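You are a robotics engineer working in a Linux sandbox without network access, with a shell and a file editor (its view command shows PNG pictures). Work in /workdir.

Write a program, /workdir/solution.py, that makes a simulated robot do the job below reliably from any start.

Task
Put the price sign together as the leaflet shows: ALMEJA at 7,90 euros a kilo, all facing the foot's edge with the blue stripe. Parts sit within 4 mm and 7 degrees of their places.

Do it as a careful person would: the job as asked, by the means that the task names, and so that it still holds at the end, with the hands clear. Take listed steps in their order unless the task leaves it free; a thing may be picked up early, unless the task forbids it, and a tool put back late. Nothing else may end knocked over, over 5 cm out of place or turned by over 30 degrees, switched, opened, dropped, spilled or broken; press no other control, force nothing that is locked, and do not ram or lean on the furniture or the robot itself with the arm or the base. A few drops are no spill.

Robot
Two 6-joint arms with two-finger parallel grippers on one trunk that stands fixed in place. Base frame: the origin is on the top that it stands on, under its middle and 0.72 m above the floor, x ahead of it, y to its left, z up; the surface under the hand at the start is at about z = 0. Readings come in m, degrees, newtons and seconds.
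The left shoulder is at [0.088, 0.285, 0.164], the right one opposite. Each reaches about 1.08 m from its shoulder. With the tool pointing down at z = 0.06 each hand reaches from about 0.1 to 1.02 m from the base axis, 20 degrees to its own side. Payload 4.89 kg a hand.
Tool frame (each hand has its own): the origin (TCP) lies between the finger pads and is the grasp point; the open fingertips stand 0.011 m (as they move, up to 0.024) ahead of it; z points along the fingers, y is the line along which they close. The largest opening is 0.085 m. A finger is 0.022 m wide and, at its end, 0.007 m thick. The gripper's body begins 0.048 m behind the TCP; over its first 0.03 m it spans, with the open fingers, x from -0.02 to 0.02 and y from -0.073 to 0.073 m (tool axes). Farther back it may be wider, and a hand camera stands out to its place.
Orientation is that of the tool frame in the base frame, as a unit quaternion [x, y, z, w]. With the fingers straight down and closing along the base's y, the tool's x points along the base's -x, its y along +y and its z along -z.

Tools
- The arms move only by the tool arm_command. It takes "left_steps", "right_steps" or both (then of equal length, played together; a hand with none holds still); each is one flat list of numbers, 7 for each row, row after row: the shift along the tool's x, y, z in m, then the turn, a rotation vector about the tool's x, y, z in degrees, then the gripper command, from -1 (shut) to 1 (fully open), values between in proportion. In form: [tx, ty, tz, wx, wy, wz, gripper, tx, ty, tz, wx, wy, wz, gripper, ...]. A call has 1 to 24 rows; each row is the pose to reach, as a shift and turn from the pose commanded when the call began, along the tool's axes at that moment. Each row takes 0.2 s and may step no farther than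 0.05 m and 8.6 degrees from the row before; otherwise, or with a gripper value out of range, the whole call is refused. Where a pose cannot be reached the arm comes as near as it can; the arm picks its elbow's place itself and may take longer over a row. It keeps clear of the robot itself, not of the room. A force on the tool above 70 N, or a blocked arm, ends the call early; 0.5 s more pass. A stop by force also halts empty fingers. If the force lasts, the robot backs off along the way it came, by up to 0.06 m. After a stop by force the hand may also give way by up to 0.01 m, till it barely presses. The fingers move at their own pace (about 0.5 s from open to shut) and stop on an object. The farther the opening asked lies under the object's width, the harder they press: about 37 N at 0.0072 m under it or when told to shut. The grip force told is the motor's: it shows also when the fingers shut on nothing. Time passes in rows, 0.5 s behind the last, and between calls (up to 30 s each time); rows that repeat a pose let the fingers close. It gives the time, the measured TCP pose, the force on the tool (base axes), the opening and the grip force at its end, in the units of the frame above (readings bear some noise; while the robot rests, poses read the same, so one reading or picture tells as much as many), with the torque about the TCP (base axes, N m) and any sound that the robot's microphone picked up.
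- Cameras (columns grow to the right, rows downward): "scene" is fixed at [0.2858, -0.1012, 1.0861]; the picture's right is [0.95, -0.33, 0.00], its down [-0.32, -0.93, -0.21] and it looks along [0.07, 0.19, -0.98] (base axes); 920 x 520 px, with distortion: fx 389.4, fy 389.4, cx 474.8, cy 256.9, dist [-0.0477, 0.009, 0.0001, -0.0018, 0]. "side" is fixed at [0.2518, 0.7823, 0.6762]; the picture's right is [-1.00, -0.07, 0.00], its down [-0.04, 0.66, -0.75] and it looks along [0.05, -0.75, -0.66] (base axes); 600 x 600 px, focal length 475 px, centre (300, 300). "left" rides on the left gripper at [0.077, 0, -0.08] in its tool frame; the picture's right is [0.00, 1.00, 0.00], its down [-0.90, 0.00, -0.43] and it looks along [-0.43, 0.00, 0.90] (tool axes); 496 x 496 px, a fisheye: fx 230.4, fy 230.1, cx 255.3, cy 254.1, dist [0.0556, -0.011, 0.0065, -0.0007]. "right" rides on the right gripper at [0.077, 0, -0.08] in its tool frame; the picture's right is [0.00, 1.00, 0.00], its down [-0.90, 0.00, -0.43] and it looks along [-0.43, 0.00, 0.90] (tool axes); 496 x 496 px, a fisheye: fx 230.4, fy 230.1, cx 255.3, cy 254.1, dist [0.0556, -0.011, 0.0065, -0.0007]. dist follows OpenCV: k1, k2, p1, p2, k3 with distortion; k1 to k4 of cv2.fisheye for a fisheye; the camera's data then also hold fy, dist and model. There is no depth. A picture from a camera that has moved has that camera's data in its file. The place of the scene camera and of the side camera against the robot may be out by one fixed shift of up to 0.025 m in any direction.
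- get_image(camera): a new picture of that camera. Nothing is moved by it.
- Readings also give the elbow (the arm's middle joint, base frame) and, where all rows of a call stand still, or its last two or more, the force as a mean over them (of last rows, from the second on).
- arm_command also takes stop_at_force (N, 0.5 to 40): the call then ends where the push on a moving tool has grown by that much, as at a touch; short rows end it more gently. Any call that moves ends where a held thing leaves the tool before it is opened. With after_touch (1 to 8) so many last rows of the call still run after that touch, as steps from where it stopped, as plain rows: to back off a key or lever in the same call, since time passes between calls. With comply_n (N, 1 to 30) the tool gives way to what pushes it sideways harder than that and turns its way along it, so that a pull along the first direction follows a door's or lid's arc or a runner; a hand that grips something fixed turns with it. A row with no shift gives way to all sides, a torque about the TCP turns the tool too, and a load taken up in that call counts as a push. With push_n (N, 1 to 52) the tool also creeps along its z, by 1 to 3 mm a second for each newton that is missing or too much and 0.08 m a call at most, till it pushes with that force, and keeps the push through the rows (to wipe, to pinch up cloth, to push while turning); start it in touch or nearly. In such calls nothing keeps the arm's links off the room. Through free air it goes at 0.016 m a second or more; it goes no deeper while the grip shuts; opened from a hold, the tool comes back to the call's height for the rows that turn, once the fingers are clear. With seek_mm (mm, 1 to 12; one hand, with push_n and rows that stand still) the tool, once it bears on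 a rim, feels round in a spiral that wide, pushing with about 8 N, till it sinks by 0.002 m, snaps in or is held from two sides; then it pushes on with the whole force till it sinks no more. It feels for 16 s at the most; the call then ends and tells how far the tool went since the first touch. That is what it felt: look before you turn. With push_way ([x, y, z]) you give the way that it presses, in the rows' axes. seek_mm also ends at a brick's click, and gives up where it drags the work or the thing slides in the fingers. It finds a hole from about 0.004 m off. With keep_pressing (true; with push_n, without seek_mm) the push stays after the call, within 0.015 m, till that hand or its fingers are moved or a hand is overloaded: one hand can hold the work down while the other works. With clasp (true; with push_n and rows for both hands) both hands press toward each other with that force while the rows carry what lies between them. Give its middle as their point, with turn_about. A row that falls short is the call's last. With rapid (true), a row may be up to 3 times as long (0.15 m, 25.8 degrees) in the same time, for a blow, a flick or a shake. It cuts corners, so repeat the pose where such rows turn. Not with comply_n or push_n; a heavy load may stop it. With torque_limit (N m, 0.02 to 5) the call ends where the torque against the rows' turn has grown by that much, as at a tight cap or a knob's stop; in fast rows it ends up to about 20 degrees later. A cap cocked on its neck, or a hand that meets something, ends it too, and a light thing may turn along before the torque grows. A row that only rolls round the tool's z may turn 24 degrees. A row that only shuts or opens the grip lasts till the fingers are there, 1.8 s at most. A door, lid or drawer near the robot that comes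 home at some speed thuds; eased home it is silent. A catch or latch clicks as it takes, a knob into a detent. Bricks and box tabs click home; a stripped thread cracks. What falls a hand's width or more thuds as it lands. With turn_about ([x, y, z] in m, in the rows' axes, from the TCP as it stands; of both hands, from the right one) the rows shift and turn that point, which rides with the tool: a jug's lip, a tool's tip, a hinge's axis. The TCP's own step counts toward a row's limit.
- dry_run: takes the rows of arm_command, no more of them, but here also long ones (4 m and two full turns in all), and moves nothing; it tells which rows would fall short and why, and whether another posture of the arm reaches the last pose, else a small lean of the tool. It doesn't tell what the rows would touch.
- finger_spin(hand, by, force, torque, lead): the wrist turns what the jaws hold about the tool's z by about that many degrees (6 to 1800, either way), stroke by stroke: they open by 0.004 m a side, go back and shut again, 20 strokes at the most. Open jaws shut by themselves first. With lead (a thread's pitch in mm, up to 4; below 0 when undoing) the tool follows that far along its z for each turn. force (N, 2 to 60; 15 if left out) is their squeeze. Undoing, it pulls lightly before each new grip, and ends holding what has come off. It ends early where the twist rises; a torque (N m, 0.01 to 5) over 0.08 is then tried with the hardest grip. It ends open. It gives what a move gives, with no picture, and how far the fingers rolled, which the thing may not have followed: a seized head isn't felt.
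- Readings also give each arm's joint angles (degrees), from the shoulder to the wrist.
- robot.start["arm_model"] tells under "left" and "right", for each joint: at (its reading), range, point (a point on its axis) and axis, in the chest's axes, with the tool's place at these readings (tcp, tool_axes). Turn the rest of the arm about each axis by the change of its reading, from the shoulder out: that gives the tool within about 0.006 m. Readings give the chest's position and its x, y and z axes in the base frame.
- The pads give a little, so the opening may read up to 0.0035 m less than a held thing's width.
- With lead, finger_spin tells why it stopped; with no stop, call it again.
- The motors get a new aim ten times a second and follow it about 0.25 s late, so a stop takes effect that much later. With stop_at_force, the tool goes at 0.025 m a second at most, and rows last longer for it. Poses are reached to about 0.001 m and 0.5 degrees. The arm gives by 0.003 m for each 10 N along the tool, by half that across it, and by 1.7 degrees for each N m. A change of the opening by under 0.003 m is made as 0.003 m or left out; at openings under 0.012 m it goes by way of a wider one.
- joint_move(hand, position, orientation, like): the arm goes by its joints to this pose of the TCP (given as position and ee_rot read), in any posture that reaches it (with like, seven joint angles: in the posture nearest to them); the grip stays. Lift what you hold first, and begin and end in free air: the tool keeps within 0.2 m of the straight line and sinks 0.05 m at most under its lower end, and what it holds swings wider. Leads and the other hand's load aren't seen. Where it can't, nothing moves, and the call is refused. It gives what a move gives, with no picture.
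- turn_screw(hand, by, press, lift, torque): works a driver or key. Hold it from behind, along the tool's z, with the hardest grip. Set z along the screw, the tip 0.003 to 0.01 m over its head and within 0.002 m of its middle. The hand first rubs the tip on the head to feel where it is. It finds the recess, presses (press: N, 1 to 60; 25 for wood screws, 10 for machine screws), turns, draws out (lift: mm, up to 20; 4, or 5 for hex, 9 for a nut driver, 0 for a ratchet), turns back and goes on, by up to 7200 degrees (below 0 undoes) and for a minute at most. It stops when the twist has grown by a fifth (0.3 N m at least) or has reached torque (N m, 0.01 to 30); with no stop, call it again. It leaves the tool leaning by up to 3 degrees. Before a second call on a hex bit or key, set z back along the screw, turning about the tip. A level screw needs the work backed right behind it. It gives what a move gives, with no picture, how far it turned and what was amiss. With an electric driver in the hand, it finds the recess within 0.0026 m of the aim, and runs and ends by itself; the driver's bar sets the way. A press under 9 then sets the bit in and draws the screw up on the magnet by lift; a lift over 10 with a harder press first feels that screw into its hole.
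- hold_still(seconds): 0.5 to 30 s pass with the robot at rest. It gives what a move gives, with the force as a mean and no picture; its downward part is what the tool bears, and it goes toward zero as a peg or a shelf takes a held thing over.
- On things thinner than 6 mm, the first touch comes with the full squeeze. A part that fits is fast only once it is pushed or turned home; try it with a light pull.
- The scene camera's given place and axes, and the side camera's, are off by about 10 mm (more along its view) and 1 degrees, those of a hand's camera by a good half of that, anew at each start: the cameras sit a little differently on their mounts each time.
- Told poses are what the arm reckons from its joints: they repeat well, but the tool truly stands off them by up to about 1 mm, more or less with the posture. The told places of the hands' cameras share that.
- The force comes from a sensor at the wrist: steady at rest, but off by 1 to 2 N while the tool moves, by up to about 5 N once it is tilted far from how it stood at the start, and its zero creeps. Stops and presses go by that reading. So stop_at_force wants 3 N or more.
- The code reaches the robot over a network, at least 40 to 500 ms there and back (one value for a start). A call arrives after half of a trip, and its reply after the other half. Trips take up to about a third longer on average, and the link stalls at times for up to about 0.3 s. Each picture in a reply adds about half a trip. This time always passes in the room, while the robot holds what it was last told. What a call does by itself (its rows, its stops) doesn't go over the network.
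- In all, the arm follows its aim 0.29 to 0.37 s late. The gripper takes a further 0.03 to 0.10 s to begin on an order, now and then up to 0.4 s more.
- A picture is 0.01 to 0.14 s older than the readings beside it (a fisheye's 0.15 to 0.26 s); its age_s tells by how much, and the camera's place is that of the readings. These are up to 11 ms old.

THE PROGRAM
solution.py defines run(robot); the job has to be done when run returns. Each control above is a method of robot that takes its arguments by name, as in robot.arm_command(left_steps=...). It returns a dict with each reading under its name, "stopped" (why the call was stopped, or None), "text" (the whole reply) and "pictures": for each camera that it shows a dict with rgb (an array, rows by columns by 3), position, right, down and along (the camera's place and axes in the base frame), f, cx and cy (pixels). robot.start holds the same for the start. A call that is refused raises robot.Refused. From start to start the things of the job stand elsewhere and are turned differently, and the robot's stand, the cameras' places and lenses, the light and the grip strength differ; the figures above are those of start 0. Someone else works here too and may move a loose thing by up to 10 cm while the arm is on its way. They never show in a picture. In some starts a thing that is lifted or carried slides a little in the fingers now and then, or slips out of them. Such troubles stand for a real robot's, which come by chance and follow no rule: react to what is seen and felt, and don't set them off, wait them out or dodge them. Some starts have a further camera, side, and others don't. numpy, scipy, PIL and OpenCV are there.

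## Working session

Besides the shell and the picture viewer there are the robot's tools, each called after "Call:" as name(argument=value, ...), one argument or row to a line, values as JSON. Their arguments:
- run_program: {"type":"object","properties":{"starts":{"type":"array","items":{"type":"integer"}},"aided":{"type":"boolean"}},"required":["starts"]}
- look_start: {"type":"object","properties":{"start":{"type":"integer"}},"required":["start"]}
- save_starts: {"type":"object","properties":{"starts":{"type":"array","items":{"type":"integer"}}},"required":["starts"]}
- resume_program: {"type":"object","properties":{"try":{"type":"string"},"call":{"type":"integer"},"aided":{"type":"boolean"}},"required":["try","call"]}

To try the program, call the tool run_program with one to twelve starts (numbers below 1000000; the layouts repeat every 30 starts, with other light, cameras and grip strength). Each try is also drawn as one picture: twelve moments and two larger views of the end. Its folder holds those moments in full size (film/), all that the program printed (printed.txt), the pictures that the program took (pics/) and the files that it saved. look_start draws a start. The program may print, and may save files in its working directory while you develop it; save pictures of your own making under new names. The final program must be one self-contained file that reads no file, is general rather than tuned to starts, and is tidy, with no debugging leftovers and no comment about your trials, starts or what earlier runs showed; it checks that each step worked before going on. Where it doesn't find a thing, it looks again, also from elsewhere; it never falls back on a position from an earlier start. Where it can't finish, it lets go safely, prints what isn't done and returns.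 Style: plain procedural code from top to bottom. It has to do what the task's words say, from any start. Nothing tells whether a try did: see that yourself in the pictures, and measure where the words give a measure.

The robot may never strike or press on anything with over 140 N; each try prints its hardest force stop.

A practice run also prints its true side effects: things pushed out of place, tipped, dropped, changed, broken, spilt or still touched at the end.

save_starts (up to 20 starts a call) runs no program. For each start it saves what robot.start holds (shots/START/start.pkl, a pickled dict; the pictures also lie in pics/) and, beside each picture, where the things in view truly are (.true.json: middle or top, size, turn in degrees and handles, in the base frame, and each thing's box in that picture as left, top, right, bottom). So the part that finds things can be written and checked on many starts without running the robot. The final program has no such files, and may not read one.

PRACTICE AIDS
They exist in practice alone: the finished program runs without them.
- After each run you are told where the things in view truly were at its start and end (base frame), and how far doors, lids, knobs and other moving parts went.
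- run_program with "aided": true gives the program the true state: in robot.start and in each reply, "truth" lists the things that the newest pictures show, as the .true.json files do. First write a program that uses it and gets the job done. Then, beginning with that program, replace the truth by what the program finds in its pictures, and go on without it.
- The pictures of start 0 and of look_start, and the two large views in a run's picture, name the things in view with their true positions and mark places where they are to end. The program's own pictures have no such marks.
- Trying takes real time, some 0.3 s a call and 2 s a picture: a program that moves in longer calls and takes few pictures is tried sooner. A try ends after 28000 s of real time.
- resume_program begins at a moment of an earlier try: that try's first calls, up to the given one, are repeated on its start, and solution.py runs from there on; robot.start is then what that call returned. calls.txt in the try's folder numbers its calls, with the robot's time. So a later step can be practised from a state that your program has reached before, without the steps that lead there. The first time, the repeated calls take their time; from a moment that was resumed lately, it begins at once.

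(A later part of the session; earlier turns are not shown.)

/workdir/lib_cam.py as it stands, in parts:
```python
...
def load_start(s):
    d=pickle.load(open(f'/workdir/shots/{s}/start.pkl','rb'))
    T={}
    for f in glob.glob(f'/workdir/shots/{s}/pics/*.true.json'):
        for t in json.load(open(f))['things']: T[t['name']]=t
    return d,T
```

View /workdir/tmp/ortho0.png

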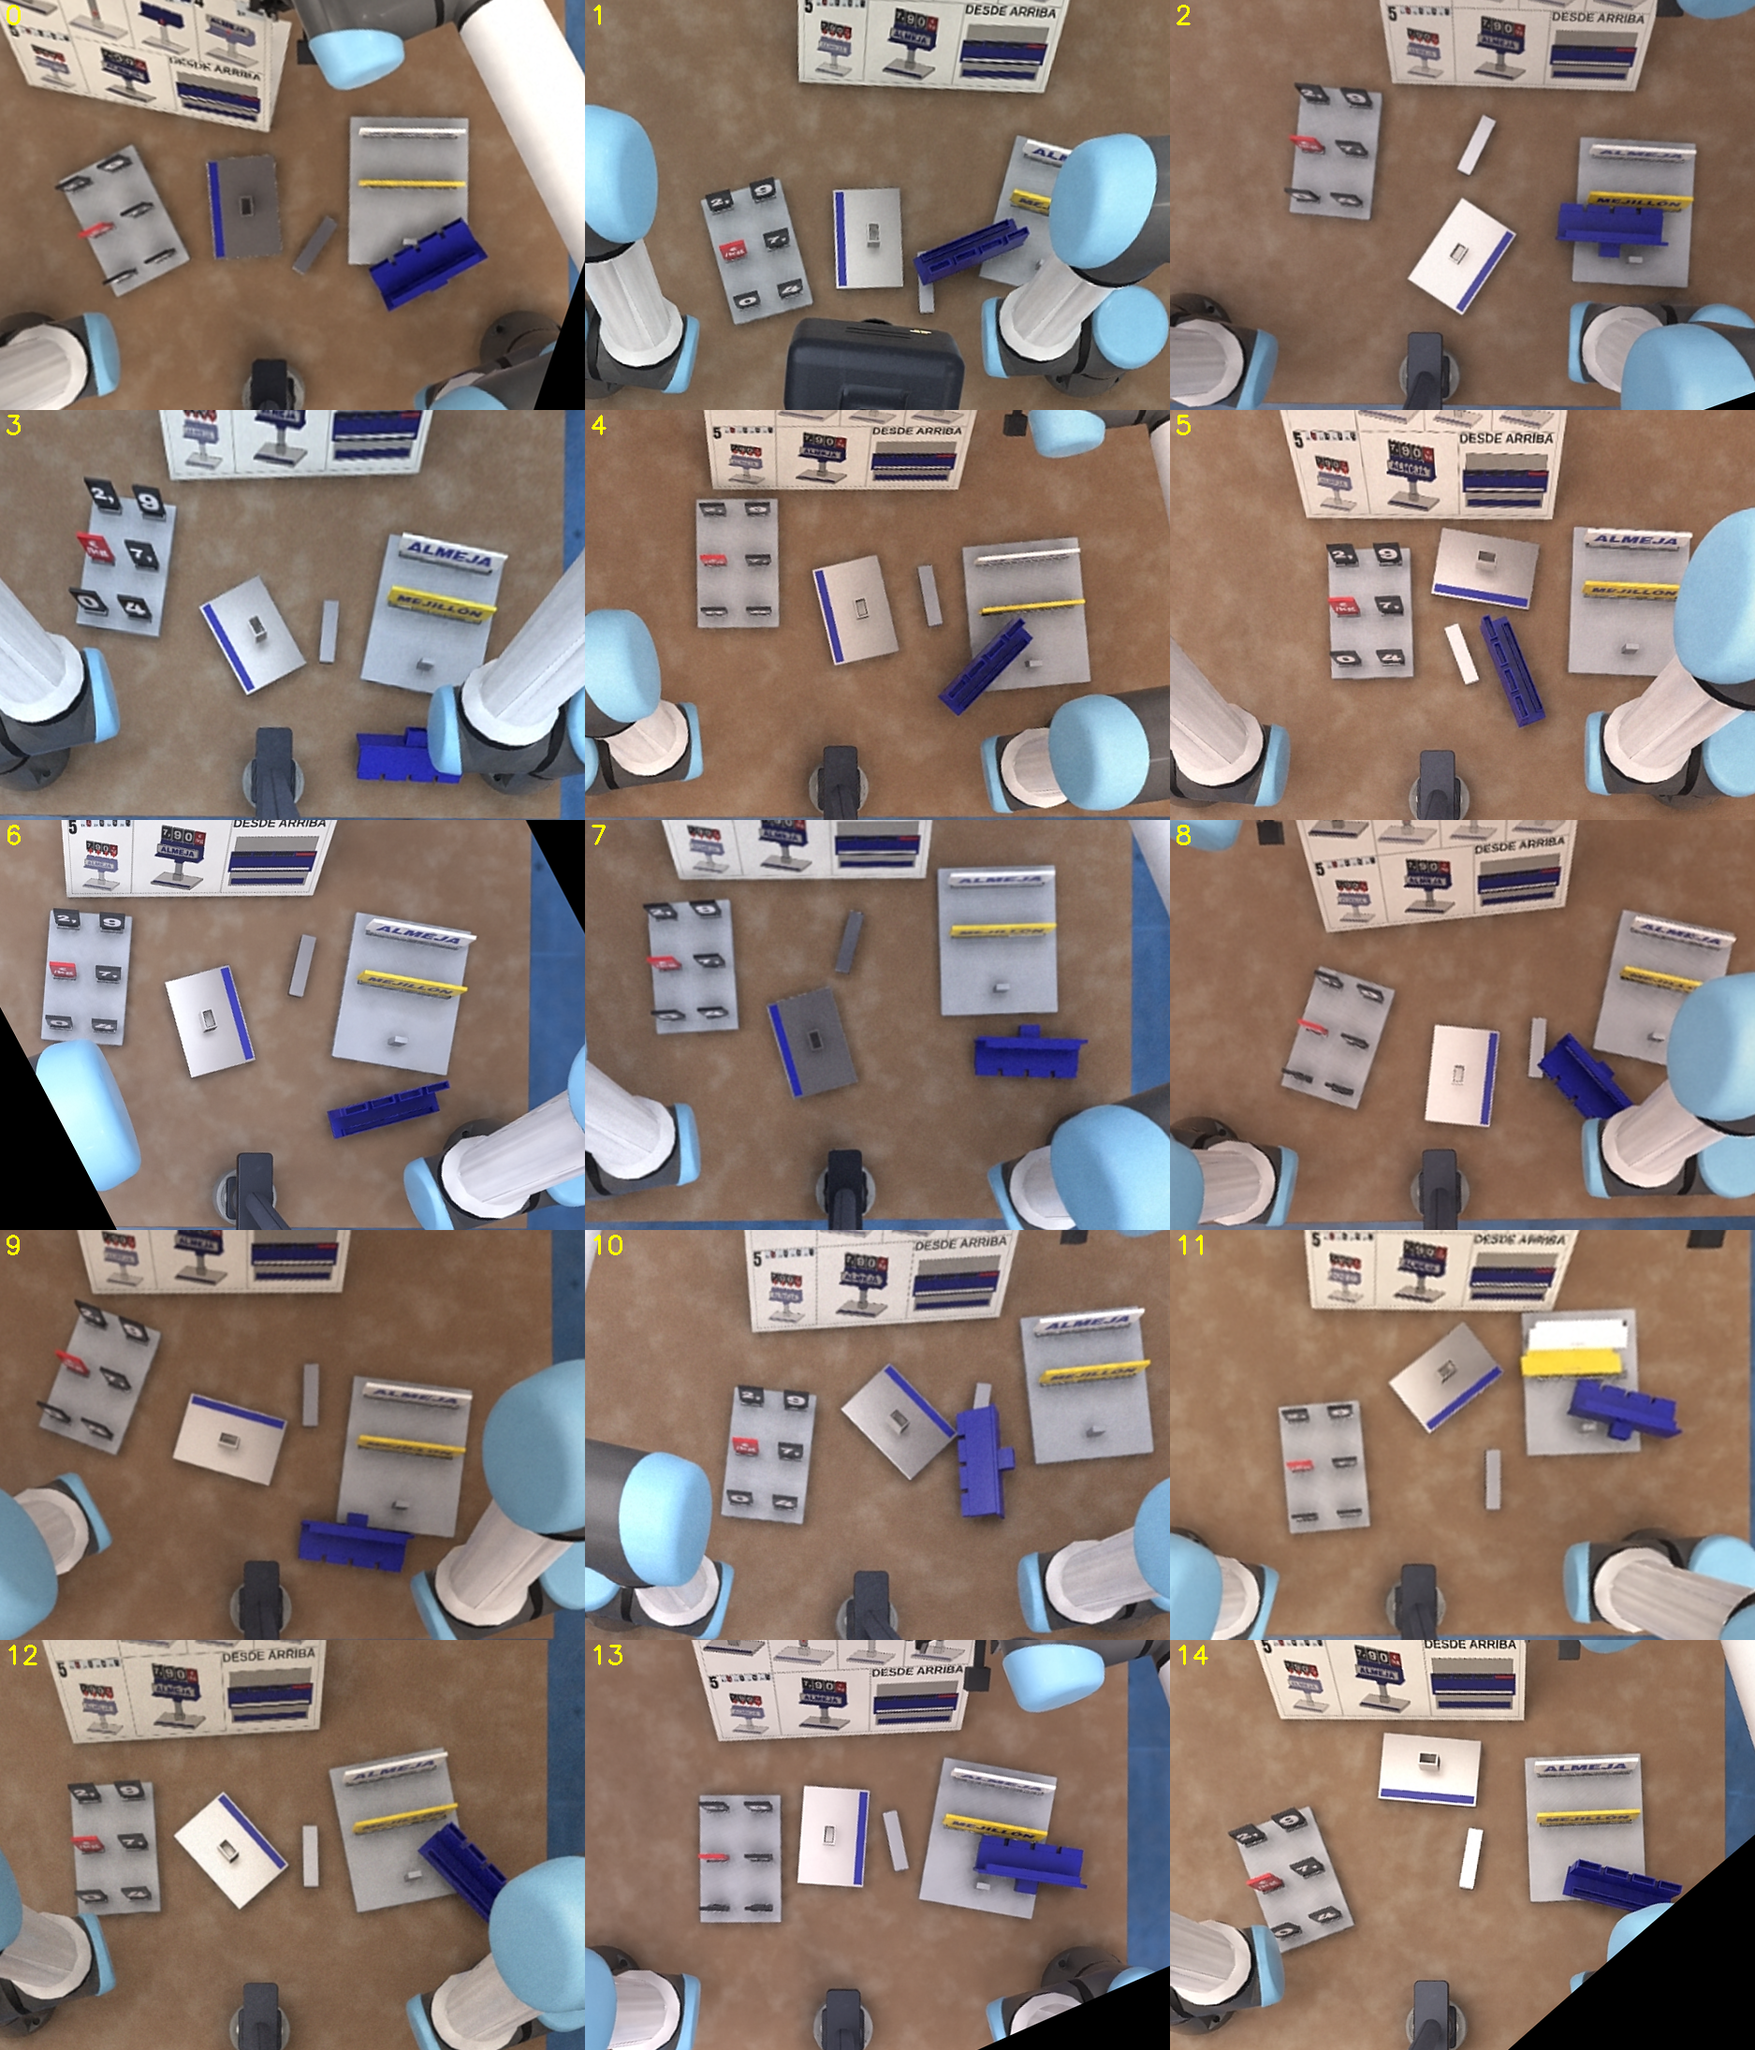

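View /workdir/tmp/ortho1.png

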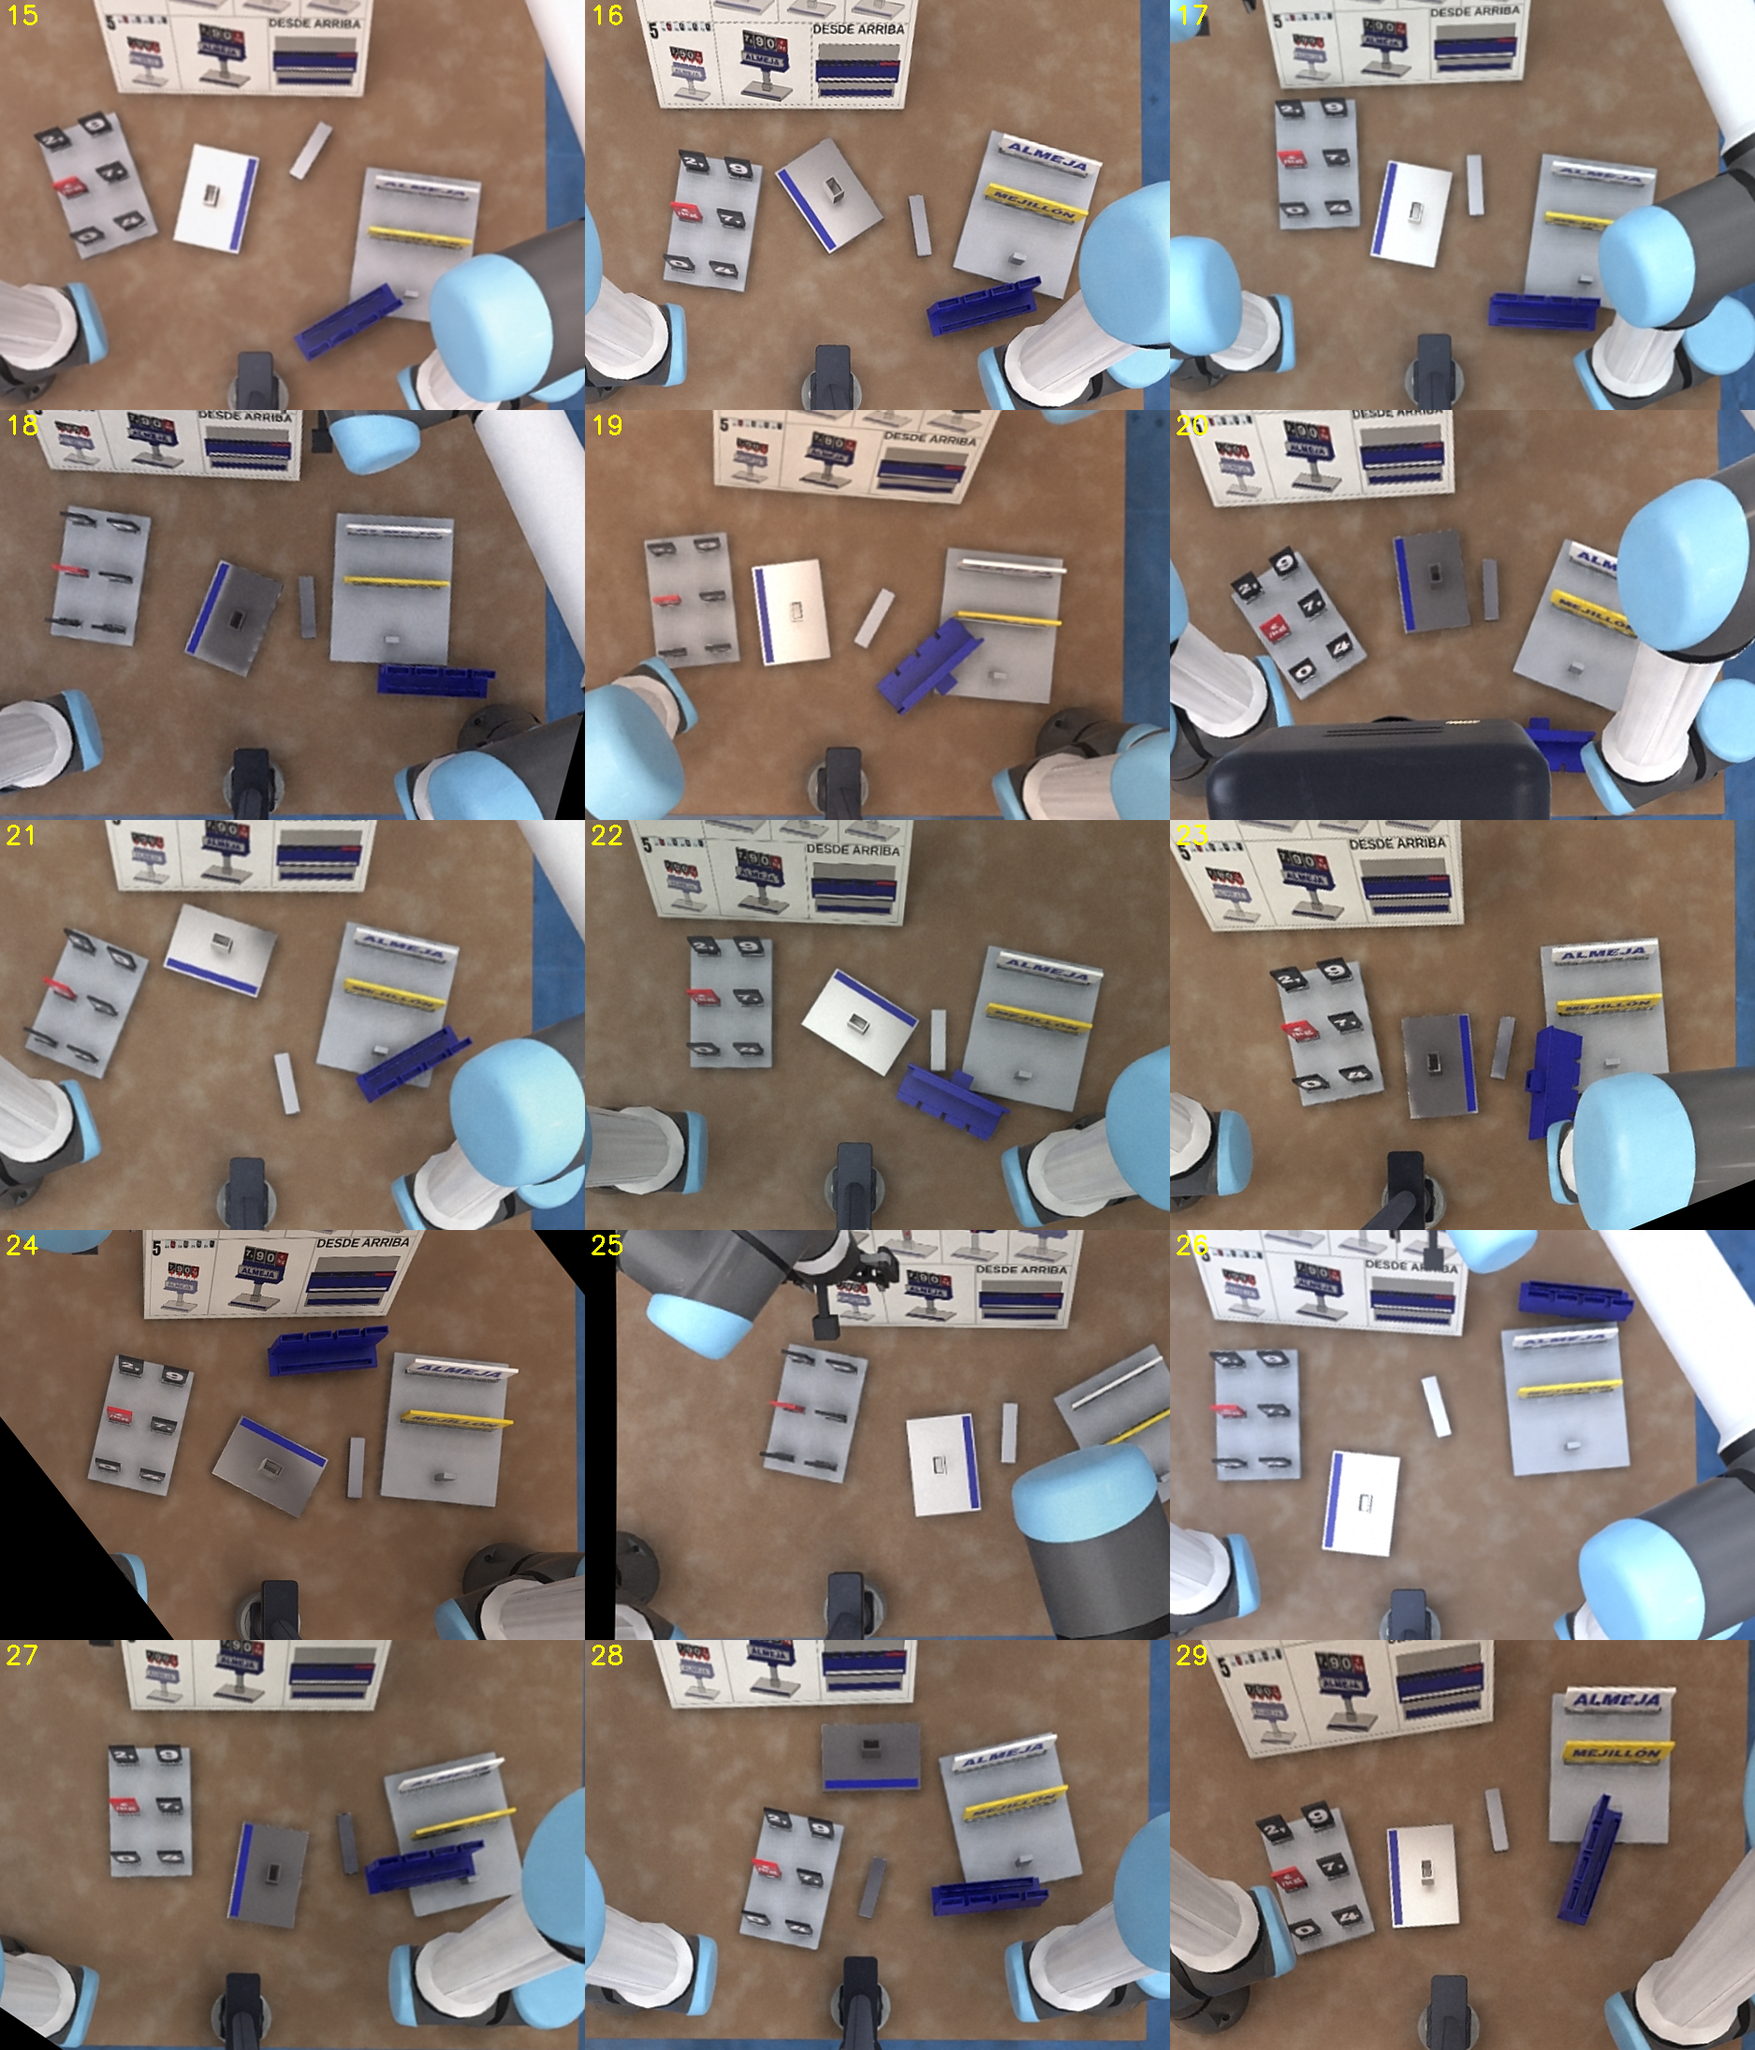

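```bash
cd /workdir
cat > mv.py <<'EOF'
import numpy as np, pickle
from scipy.spatial.transform import Rotation as Rot
def pose_of(r, hand):
    T=np.eye(4); T[:3,:3]=Rot.from_quat(r[hand+'_ee_rot']).as_matrix(); T[:3,3]=r[hand+'_position']; return T
def mk(p,R):
    T=np.eye(4); T[:3,:3]=R; T[:3,3]=p; return T
def down(yaw=0,pitch=0):
    R0=np.diag([-1.,1,-1])
    return Rot.from_euler('z',yaw,degrees=True).as_matrix()@R0@Rot.from_euler('y',pitch,degrees=True).as_matrix()
def move(robot,st,hand,T,grip=1,step=0.045,ang=8,**kw):
    T0=st[hand]
    D=np.linalg.inv(T0)@T
    rv=Rot.from_matrix(D[:3,:3]).as_rotvec(degrees=True)
    n=int(max(1,np.ceil(np.linalg.norm(D[:3,3])/step),np.ceil(np.linalg.norm(rv)/ang)))
    P=[T0@mk(D[:3,3]*k/n,Rot.from_rotvec(rv*k/n,degrees=True).as_matrix()) for k in range(1,n+1)]
    for i in range(0,n,23):
        rows=[]
        ch=P[i:i+23]
        if i+23>=n: ch=ch+[ch[-1]]
        for Q in ch:
            d=np.linalg.inv(st[hand])@Q
            rows+=list(d[:3,3])+list(Rot.from_matrix(d[:3,:3]).as_rotvec(degrees=True))+[grip]
        r=robot.arm_command(**{hand+'_steps':[float(v) for v in rows]},**kw)
        st[hand]=ch[-1]
        if r['stopped']:
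            print('STOP',r['stopped']); st[hand]=pose_of(r,hand); break
    return r
CAMP=np.array([0.077,0,-0.08]); ALONG=np.array([-0.431,0,0.9023])
def look_pose(target,dist,yaw,pitch):
    R=down(yaw,pitch)
    return mk(np.asarray(target)-R@ALONG*dist-R@CAMP,R)
EOF
cat mv.py > solution.py; cat >> solution.py <<'EOF'
def run(robot):
    s=robot.start
    print(s.keys())
    print(s.get('truth'))
    st={h:pose_of(s,h) for h in('left','right')}
    print([m for m in dir(robot) if not m.startswith('_')])
    T=st['right'].copy(); T[2,3]=0.36
    r=move(robot,st,'right',T)
    print(r['text']); print(r.keys(), r['pictures'].keys())
    r=robot.get_image(camera='right'); print(r['text'], r.keys())
    T=mk([0.3,-0.1,0.3],down(0))
    r=move(robot,st,'right',T)
    print(r['text'])
    for rows in ([0,0,0.1,0,0,0,1],[0,0,0,0,0,170,1],[0,0,0,0,0,-170,1],[0,0,0,0,80,0,1],[0,0,0,0,-80,0,1],[0,0,0,80,0,0,1],[0,0,0,-80,0,0,1],[0.3,0,0,0,0,0,1]):
        r=robot.dry_run(right_steps=rows); print(rows,{k:v for k,v in r.items() if k!='truth'})
EOF
```

```text
(no output)
```

Call:
run_program(
  starts=[5],
  aided=true,
)

```text
start 5: the program ran to its end; ended at 5 s after 11 calls; force stops 0; side effects: none; picture: runs/003_start5/film.png
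truly, at the start (base frame, m): sign foot middle [0.395, -0.076, 0.02], turned -99.0 degrees; sign stem middle [0.249, -0.036, 0.006], turned -69.0 degrees; tile holder middle [0.215, -0.122, 0.043], turned 22.0 degrees; clam name plate middle [0.435, -0.326, 0.033], turned -92.0 degrees; seven tile middle [0.319, 0.082, 0.044], turned -88.0 degrees; nine tile middle [0.404, 0.085, 0.044], turned -88.0 degrees; zero tile middle [0.232, 0.153, 0.044], turned -88.0 degrees; kilo tile middle [0.317, 0.156, 0.044], turned -88.0 degrees; leaflet middle [0.579, 0.02, 0.133], turned -90.0 degrees; mussel name plate middle [0.35, -0.323, 0.033], turned -92.0 degrees; two tile middle [0.402, 0.159, 0.044], turned -88.0 degrees; plate block middle [0.34, -0.322, 0.02], turned -92.0 degrees; tile block middle [0.318, 0.119, 0.011], turned -88.0 degrees
truly, at the end (base frame, m): sign foot middle [0.395, -0.076, 0.02], turned -99.0 degrees; sign stem middle [0.249, -0.036, 0.006], turned -69.0 degrees; tile holder middle [0.215, -0.122, 0.043], turned 22.0 degrees; clam name plate middle [0.435, -0.326, 0.033], turned -92.0 degrees; seven tile middle [0.319, 0.082, 0.044], turned -88.0 degrees; nine tile middle [0.404, 0.085, 0.044], turned -88.0 degrees; zero tile middle [0.232, 0.153, 0.044], turned -88.0 degrees; kilo tile middle [0.317, 0.156, 0.044], turned -88.0 degrees; leaflet middle [0.579, 0.02, 0.133], turned -90.0 degrees; four tile middle [0.234, 0.079, 0.044], turned -88.0 degrees; two tile middle [0.402, 0.159, 0.044], turned -88.0 degrees; mussel name plate middle [0.35, -0.323, 0.033], turned -92.0 degrees; tile block middle [0.318, 0.119, 0.011], turned -88.0 degrees; plate block middle [0.34, -0.322, 0.02], turned -92.0 degrees
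sition', 'left_ee_rot', 'left_wrist_force', 'left_ft_torque', 'left_gripper_width', 'left_grip_force', 'left_joint angles', 'left_elbow', 'right_position', 'right_ee_rot', 'right_wrist_force', 'right_ft_torque', 'right_gripper_width', 'right_grip_force', 'right_joint angles', 'right_elbow', "right joints allow a turn about the tool's z of", 'chest position', 'chest axes', 'truth', 'pictures']) dict_keys([])
taken dict_keys(['stopped', 'text', 'taken', 'truth', 'pictures'])
clock: 4.4
left_position: [0.6398, 0.2336, 0.2838]
left_ee_rot: [0.0, 1.0, 0.0, -0.001]
left_wrist_force: [0.3, 0.1, -0.1]
left_ft_torque: [-0.01, 0.04, 0.0]
left_gripper_width: 0.0851
left_grip_force: 0.0
left_joint angles: [5.1, 14.4, 0.0, 82.9, 97.2, 90.0, 5.1]
left_elbow: [0.1648, 0.404, 0.5761]
right_position: [0.2993, -0.1005, 0.2999]
right_ee_rot: [0.0, 1.0, 0.0, 0.0]
right_wrist_force: [0.3, 0.3, 0.0]
right_ft_torque: [-0.04, 0.04, -0.01]
right_gripper_width: 0.0851
right_grip_force: 0.1
right_joint angles: [33.5, -15.7, 0.0, 110.2, 94.6, 90.0, 33.5]
right_elbow: [-0.04, -0.4781, 0.5728]
right joints allow a turn about the tool's z of: [140.0, -200.0]
chest position: [0.0, -0.0, 0.164]
chest axes: [[1.0, 0.0, 0.0], [0.0, 1.0, 0.0], [0.0, 0.0, 1.0]]
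[0, 0, 0.1, 0, 0, 0, 1] {'stopped': None, 'text': 'every row is in reach', 'every row is in reach': '', 'pictures': {}}
[0, 0, 0, 0, 0, 170, 1] {'stopped': None, 'text': 'right hand would fall short: row 1 (row 1: joint 6 at its end (1 is at the shoulder); short by 0.002 m and 28.0 degrees; another posture of the arm reaches the last pose)', 'right hand would fall short': 'row 1 (row 1: joint 6 at its end (1 is at the shoulder); short by 0.002 m and 28.0 degrees; another posture of the arm reaches the last pose)', 'pictures': {}}
[0, 0, 0, 0, 0, -170, 1] {'stopped': None, 'text': 'every row is in reach', 'every row is in reach': '', 'pictures': {}}
[0, 0, 0, 0, 80, 0, 1] {'stopped': None, 'text': 'every row is in reach', 'every row is in reach': '', 'pictures': {}}
[0, 0, 0, 0, -80, 0, 1] {'stopped': None, 'text': 'every row is in reach', 'every row is in reach': '', 'pictures': {}}
[0, 0, 0, 80, 0, 0, 1] {'stopped': None, 'text': 'every row is in reach', 'every row is in reach': '', 'pictures': {}}
[0, 0, 0, -80, 0, 0, 1] {'stopped': None, 'text': 'every row is in reach', 'every row is in reach': '', 'pictures': {}}
[0.3, 0, 0, 0, 0, 0, 1] {'stopped': None, 'text': 'every row is in reach', 'every row is in reach': '', 'pictures': {}}
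```

```bash
cd /workdir; ls runs runs/003_start5 runs/003_start5/*/; cut -c1-700 runs/003_start5/printed.txt | head -30; cat runs/003_start5/calls.txt
```

```text
runs:
003_start5

runs/003_start5:
calls.txt
film
film.png
pics
printed.txt
solution.py

runs/003_start5/film/:
00_0s.png
01_0s.png
02_0s.png
03_0s.png
04_0s.png
05_0s.png
06_5s.png
07_5s.png
08_5s.png
09_5s.png
10_5s.png
11_5s.png

runs/003_start5/pics/:
000_left.json
000_left.png
000_right.json
000_right.png
000_scene.json
000_scene.png
000_side.json
000_side.png
002_right.json
002_right.png
dict_keys(['stopped', 'text', 'clock', 'left_position', 'left_ee_rot', 'left_wrist_force', 'left_ft_torque', 'left_gripper_width', 'left_grip_force', 'left_joint angles', 'left_elbow', 'right_position', 'right_ee_rot', 'right_wrist_force', 'right_ft_torque', 'right_gripper_width', 'right_grip_force', 'right_joint angles', 'right_elbow', 'chest position', 'chest axes', 'truth', 'pictures', 'arm_model'])
[{'name': 'sign foot', 'centre': [0.395, -0.076, 0.02], 'size': [0.17, 0.115, 0.04], 'yaw': -99.0, 'tilt': 0, 'foot_top_z': [0.0, 0.04]}, {'name': 'sign stem', 'centre': [0.249, -0.036, 0.006], 'size': [0.024, 0.012, 0.105], 'yaw': -69.0, 'tilt': 90, 'foot_top_z': [0.0, 0.012]}, {'name': 'tile holder', 'centre': [0.215, -0.122, 0.043], 'size': [0.182, 0.048, 0.086], 'yaw': 22.0, 'tilt': 0, 'foot_top_z': [0.0, 0.086]}, {'name': 'clam name plate', 'centre': [0.435, -0.326, 0.033], 'size': [0.17, 0.006, 0.046], 'yaw': -92.0, 'tilt': 0, 'foot_top_z': [0.01, 0.056]}, {'name': 'seven tile', 'centre': [0.319, 0.082, 0.044], 'size': [0.041, 0.006, 0.065], 'yaw': -88.0, 'tilt': 0, 'foot_top_z': [0.01
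['Refused', 'start']
clock: 1.6
left_position: [0.6399, 0.2336, 0.2838]
left_ee_rot: [0.0, 1.0, 0.0, -0.001]
left_wrist_force: [0.0, 0.1, 0.0]
left_ft_torque: [-0.02, 0.0, 0.0]
left_gripper_width: 0.0851
left_grip_force: 0.0
left_joint angles: [5.1, 14.4, 0.0, 82.9, 97.2, 90.0, 5.1]
left_elbow: [0.1648, 0.404, 0.5761]
right_position: [0.6101, -0.2958, 0.3601]
right_ee_rot: [0.0, 1.0, 0.0, 0.0]
right_wrist_force: [-0.3, -0.2, -0.1]
right_ft_torque: [0.04, -0.07, -0.02]
right_gripper_width: 0.0851
right_grip_force: 0.0
right_joint angles: [-1.0, 7.6, 0.0, 79.9, 87.6, 90.0, -1.1]
right_elbow: [0.1159, -0.4141, 0.585]
right joints allow a turn about the tool's z of: [170.0, -170.0]
chest position: [0.0, -0.0, 0.164]
chest axes: [[1.0, 0.0, 0.0], [0.0, 1.0, 0.0], [0.0, 0.0, 1.0]]
dict_keys(['stopped', 'text', 'clock', 'left_position', 'left_ee_rot', 'left_wrist_force', 'left_ft_torque', 'left_gripper_width', 'left_grip_force', 'left_joint angles', 'left_elbow', 'right_position', 'right_ee_rot', 'right_wrist_force', 'right_ft_torque', 'right_gripper_width', 'right_grip_force', 'right_joint angles', 'right_elbow', "right joints allow a turn about the tool's z of", 'chest position', 'chest axes', 'truth', 'pictures']) dict_keys([])
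taken dict_keys(['stopped', 'text', 'taken', 'truth', 'pictures'])
clock: 4.4
left_position: [0.6398, 0.2336, 0.2838]
left_ee_rot: [0.0, 1.0, 0.0, -0.001]
left_wrist_force: [0.3, 0.1, -0.1]
left_ft_torque: [-0.01, 0.04, 0.0]
1 1.6 s arm_command
2 1.6 s get_image
3 4.4 s arm_command
4 4.5 s dry_run
5 4.5 s dry_run
6 4.6 s dry_run
7 4.7 s dry_run
8 4.8 s dry_run
9 4.8 s dry_run
10 4.9 s dry_run
11 5.0 s dry_run
```

```bash
cd /workdir; cat mv.py > solution.py; cat >> solution.py <<'EOF'
def run(robot):
    s=robot.start
    st={h:pose_of(s,h) for h in('left','right')}
    tr={t['name']:t for t in s['truth']}
    log=[]
    def snap(hand,tag):
        r=robot.hold_still(seconds=0.5)
        p=robot.get_image(camera=hand)['pictures'][hand]
        log.append(dict(tag=tag,hand=hand,cam=p,T=pose_of(r,hand),q=r[hand+'_joint angles']))
    for h in ('left','right'):
        T=st[h].copy(); T[2,3]=0.36; move(robot,st,h,T)
    move(robot,st,'left',mk([0.4,0.45,0.36],down(0)))
    move(robot,st,'right',mk([0.3,-0.1,0.36],down(0)))
    c=np.array(tr['tile holder']['centre'])
    for yaw in (0,45,90,135,90,0,-45,-90,-130):
        for z,off in((0.13,0.03),):
            R=down(yaw)
            move(robot,st,'right',mk([c[0],c[1],z]-R[:,0]*off,R)); snap('right','holder')
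    for yaw in (-68,22,112):
        R=down(yaw)
        move(robot,st,'right',mk([c[0],c[1],0.13],R))
        for off in (0.075,0.0,-0.06):
            move(robot,st,'right',mk([c[0],c[1],0.115]-R[:,0]*off,R)); snap('right','holder')
    move(robot,st,'right',mk([c[0],c[1],0.2],down(0)))
    for name,z,offs in(('sign stem',0.11,(0.03,)),('sign foot',0.11,(0.05,)),('clam name plate',0.10,(0.0,))):
        c=np.array(tr[name]['centre'])
        for yaw in (0,-70,70):
            R=down(yaw)
            move(robot,st,'right',mk([c[0],c[1],z]-R[:,0]*offs[0],R)); snap('right',name)
        T=st['right'].copy(); T[2,3]=0.2; move(robot,st,'right',T)
    move(robot,st,'right',mk([0.3,-0.4,0.3],down(0)))
    move(robot,st,'left',mk([0.3,0.3,0.3],down(0)))
    c=np.array(tr['tile block']['centre'])
    for yaw,dx in ((0,-0.06),(0,0.0),(0,0.05),(60,0),(-60,0)):
        move(robot,st,'left',mk([c[0]+dx,c[1],0.12],down(yaw))); snap('left','tiles')
    move(robot,st,'left',mk([0.3,0.1,0.25],down(0)))
    c=np.array(tr['leaflet']['centre'])
    for dy,dz in((0.1,-0.06),(-0.02,-0.06),(-0.13,-0.06),(-0.12,0.03),(0.0,0.03)):
        move(robot,st,'left',look_pose([c[0]+dz*0.7,c[1]+dy,c[2]+dz],0.19,0,-25)); snap('left','leaflet')
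    pickle.dump(log,open('views.pkl','wb'))
EOF
```

```text
(no output)
```

Call:
run_program(
  starts=[5],
)

```text
start 5: the program crashed; ended at 0 s after 0 calls; force stops 0; side effects: none; picture: runs/004_start5/film.png
truly, at the start (base frame, m): sign foot middle [0.395, -0.076, 0.02], turned -99.0 degrees; sign stem middle [0.249, -0.036, 0.006], turned -69.0 degrees; tile holder middle [0.215, -0.122, 0.043], turned 22.0 degrees; clam name plate middle [0.435, -0.326, 0.033], turned -92.0 degrees; seven tile middle [0.319, 0.082, 0.044], turned -88.0 degrees; nine tile middle [0.404, 0.085, 0.044], turned -88.0 degrees; zero tile middle [0.232, 0.153, 0.044], turned -88.0 degrees; kilo tile middle [0.317, 0.156, 0.044], turned -88.0 degrees; leaflet middle [0.579, 0.02, 0.133], turned -90.0 degrees; mussel name plate middle [0.35, -0.323, 0.033], turned -92.0 degrees; two tile middle [0.402, 0.159, 0.044], turned -88.0 degrees; plate block middle [0.34, -0.322, 0.02], turned -92.0 degrees; tile block middle [0.318, 0.119, 0.011], turned -88.0 degrees
truly, at the end (base frame, m): sign foot middle [0.395, -0.076, 0.02], turned -99.0 degrees; sign stem middle [0.249, -0.036, 0.006], turned -69.0 degrees; tile holder middle [0.215, -0.122, 0.043], turned 22.0 degrees; clam name plate middle [0.435, -0.326, 0.033], turned -92.0 degrees; seven tile middle [0.319, 0.082, 0.044], turned -88.0 degrees; nine tile middle [0.404, 0.085, 0.044], turned -88.0 degrees; zero tile middle [0.232, 0.153, 0.044], turned -88.0 degrees; kilo tile middle [0.317, 0.156, 0.044], turned -88.0 degrees; leaflet middle [0.579, 0.02, 0.133], turned -90.0 degrees; mussel name plate middle [0.35, -0.323, 0.033], turned -92.0 degrees; two tile middle [0.402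, 0.159, 0.044], turned -88.0 degrees; plate block middle [0.34, -0.322, 0.02], turned -92.0 degrees; tile block middle [0.318, 0.119, 0.011], turned -88.0 degrees
Traceback (most recent call last):
  File "solution.py", line 35, in run
    tr={t['name']:t for t in s['truth']}
                             ~^^^^^^^^^
KeyError: 'truth'
```

Call:
run_program(
  starts=[5],
  aided=true,
)

```text
start 5: the program ran to its end; ended at 157 s after 125 calls; force stops 0; side effects: none; picture: runs/005_start5/film.png
truly, at the start (base frame, m): sign foot middle [0.395, -0.076, 0.02], turned -99.0 degrees; sign stem middle [0.249, -0.036, 0.006], turned -69.0 degrees; tile holder middle [0.215, -0.122, 0.043], turned 22.0 degrees; clam name plate middle [0.435, -0.326, 0.033], turned -92.0 degrees; seven tile middle [0.319, 0.082, 0.044], turned -88.0 degrees; nine tile middle [0.404, 0.085, 0.044], turned -88.0 degrees; zero tile middle [0.232, 0.153, 0.044], turned -88.0 degrees; kilo tile middle [0.317, 0.156, 0.044], turned -88.0 degrees; leaflet middle [0.579, 0.02, 0.133], turned -90.0 degrees; mussel name plate middle [0.35, -0.323, 0.033], turned -92.0 degrees; two tile middle [0.402, 0.159, 0.044], turned -88.0 degrees; plate block middle [0.34, -0.322, 0.02], turned -92.0 degrees; tile block middle [0.318, 0.119, 0.011], turned -88.0 degrees
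truly, at the end (base frame, m): sign foot middle [0.395, -0.076, 0.02], turned -99.0 degrees; sign stem middle [0.249, -0.036, 0.006], turned -69.0 degrees; tile holder middle [0.215, -0.122, 0.043], turned 22.0 degrees; clam name plate middle [0.435, -0.326, 0.033], turned -92.0 degrees; seven tile middle [0.319, 0.082, 0.044], turned -88.0 degrees; nine tile middle [0.404, 0.085, 0.044], turned -88.0 degrees; zero tile middle [0.232, 0.153, 0.044], turned -88.0 degrees; kilo tile middle [0.317, 0.156, 0.044], turned -88.0 degrees; leaflet middle [0.579, 0.02, 0.133], turned -90.0 degrees; mussel name plate middle [0.35, -0.323, 0.033], turned -92.0 degrees; two tile middle [0.402, 0.159, 0.044], turned -88.0 degrees; plate block middle [0.34, -0.322, 0.02], turned -92.0 degrees; tile block middle [0.318, 0.119, 0.011], turned -88.0 degrees; four tile middle [0.234, 0.079, 0.044], turned -88.0 degrees
```

```bash
cd /workdir; ls runs/005_start5; cat runs/005_start5/printed.txt; cat > sheet.py <<'EOF'
import numpy as np, cv2
def sheet(ims,cols,path,scale=1,labels=None):
    out=[]
    for i,im in enumerate(ims):
        im=cv2.resize(np.ascontiguousarray(im),None,fx=scale,fy=scale,interpolation=cv2.INTER_CUBIC if scale>1 else cv2.INTER_AREA) if scale!=1 else im.copy()
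        if im.ndim==2: im=np.dstack([im]*3)
        cv2.putText(im,str(labels[i] if labels else i),(4,18),0,0.6,(255,255,0),2)
        out.append(im)
    h=max(o.shape[0] for o in out); w=max(o.shape[1] for o in out)
    rows=(len(out)+cols-1)//cols
    W=np.zeros((rows*h,cols*w,3),np.uint8)
    for i,o in enumerate(out): W[(i//cols)*h:(i//cols)*h+o.shape[0],(i%cols)*w:(i%cols)*w+o.shape[1]]=o
    cv2.imwrite(path,W[...,::-1])
EOF
python3 -c "
import pickle,numpy as np
from sheet import *
L=pickle.load(open('runs/005_start5/views.pkl','rb'))
g=lambda im:(255*(im/255.)**0.6).astype(np.uint8)
sheet([g(l['cam']['rgb'][60:420,60:460]) for l in L[:18]],4,'tmp/a.png',1.1)
"
```

```text
calls.txt
film
film.png
pics
printed.txt
solution.py
views.pkl
```

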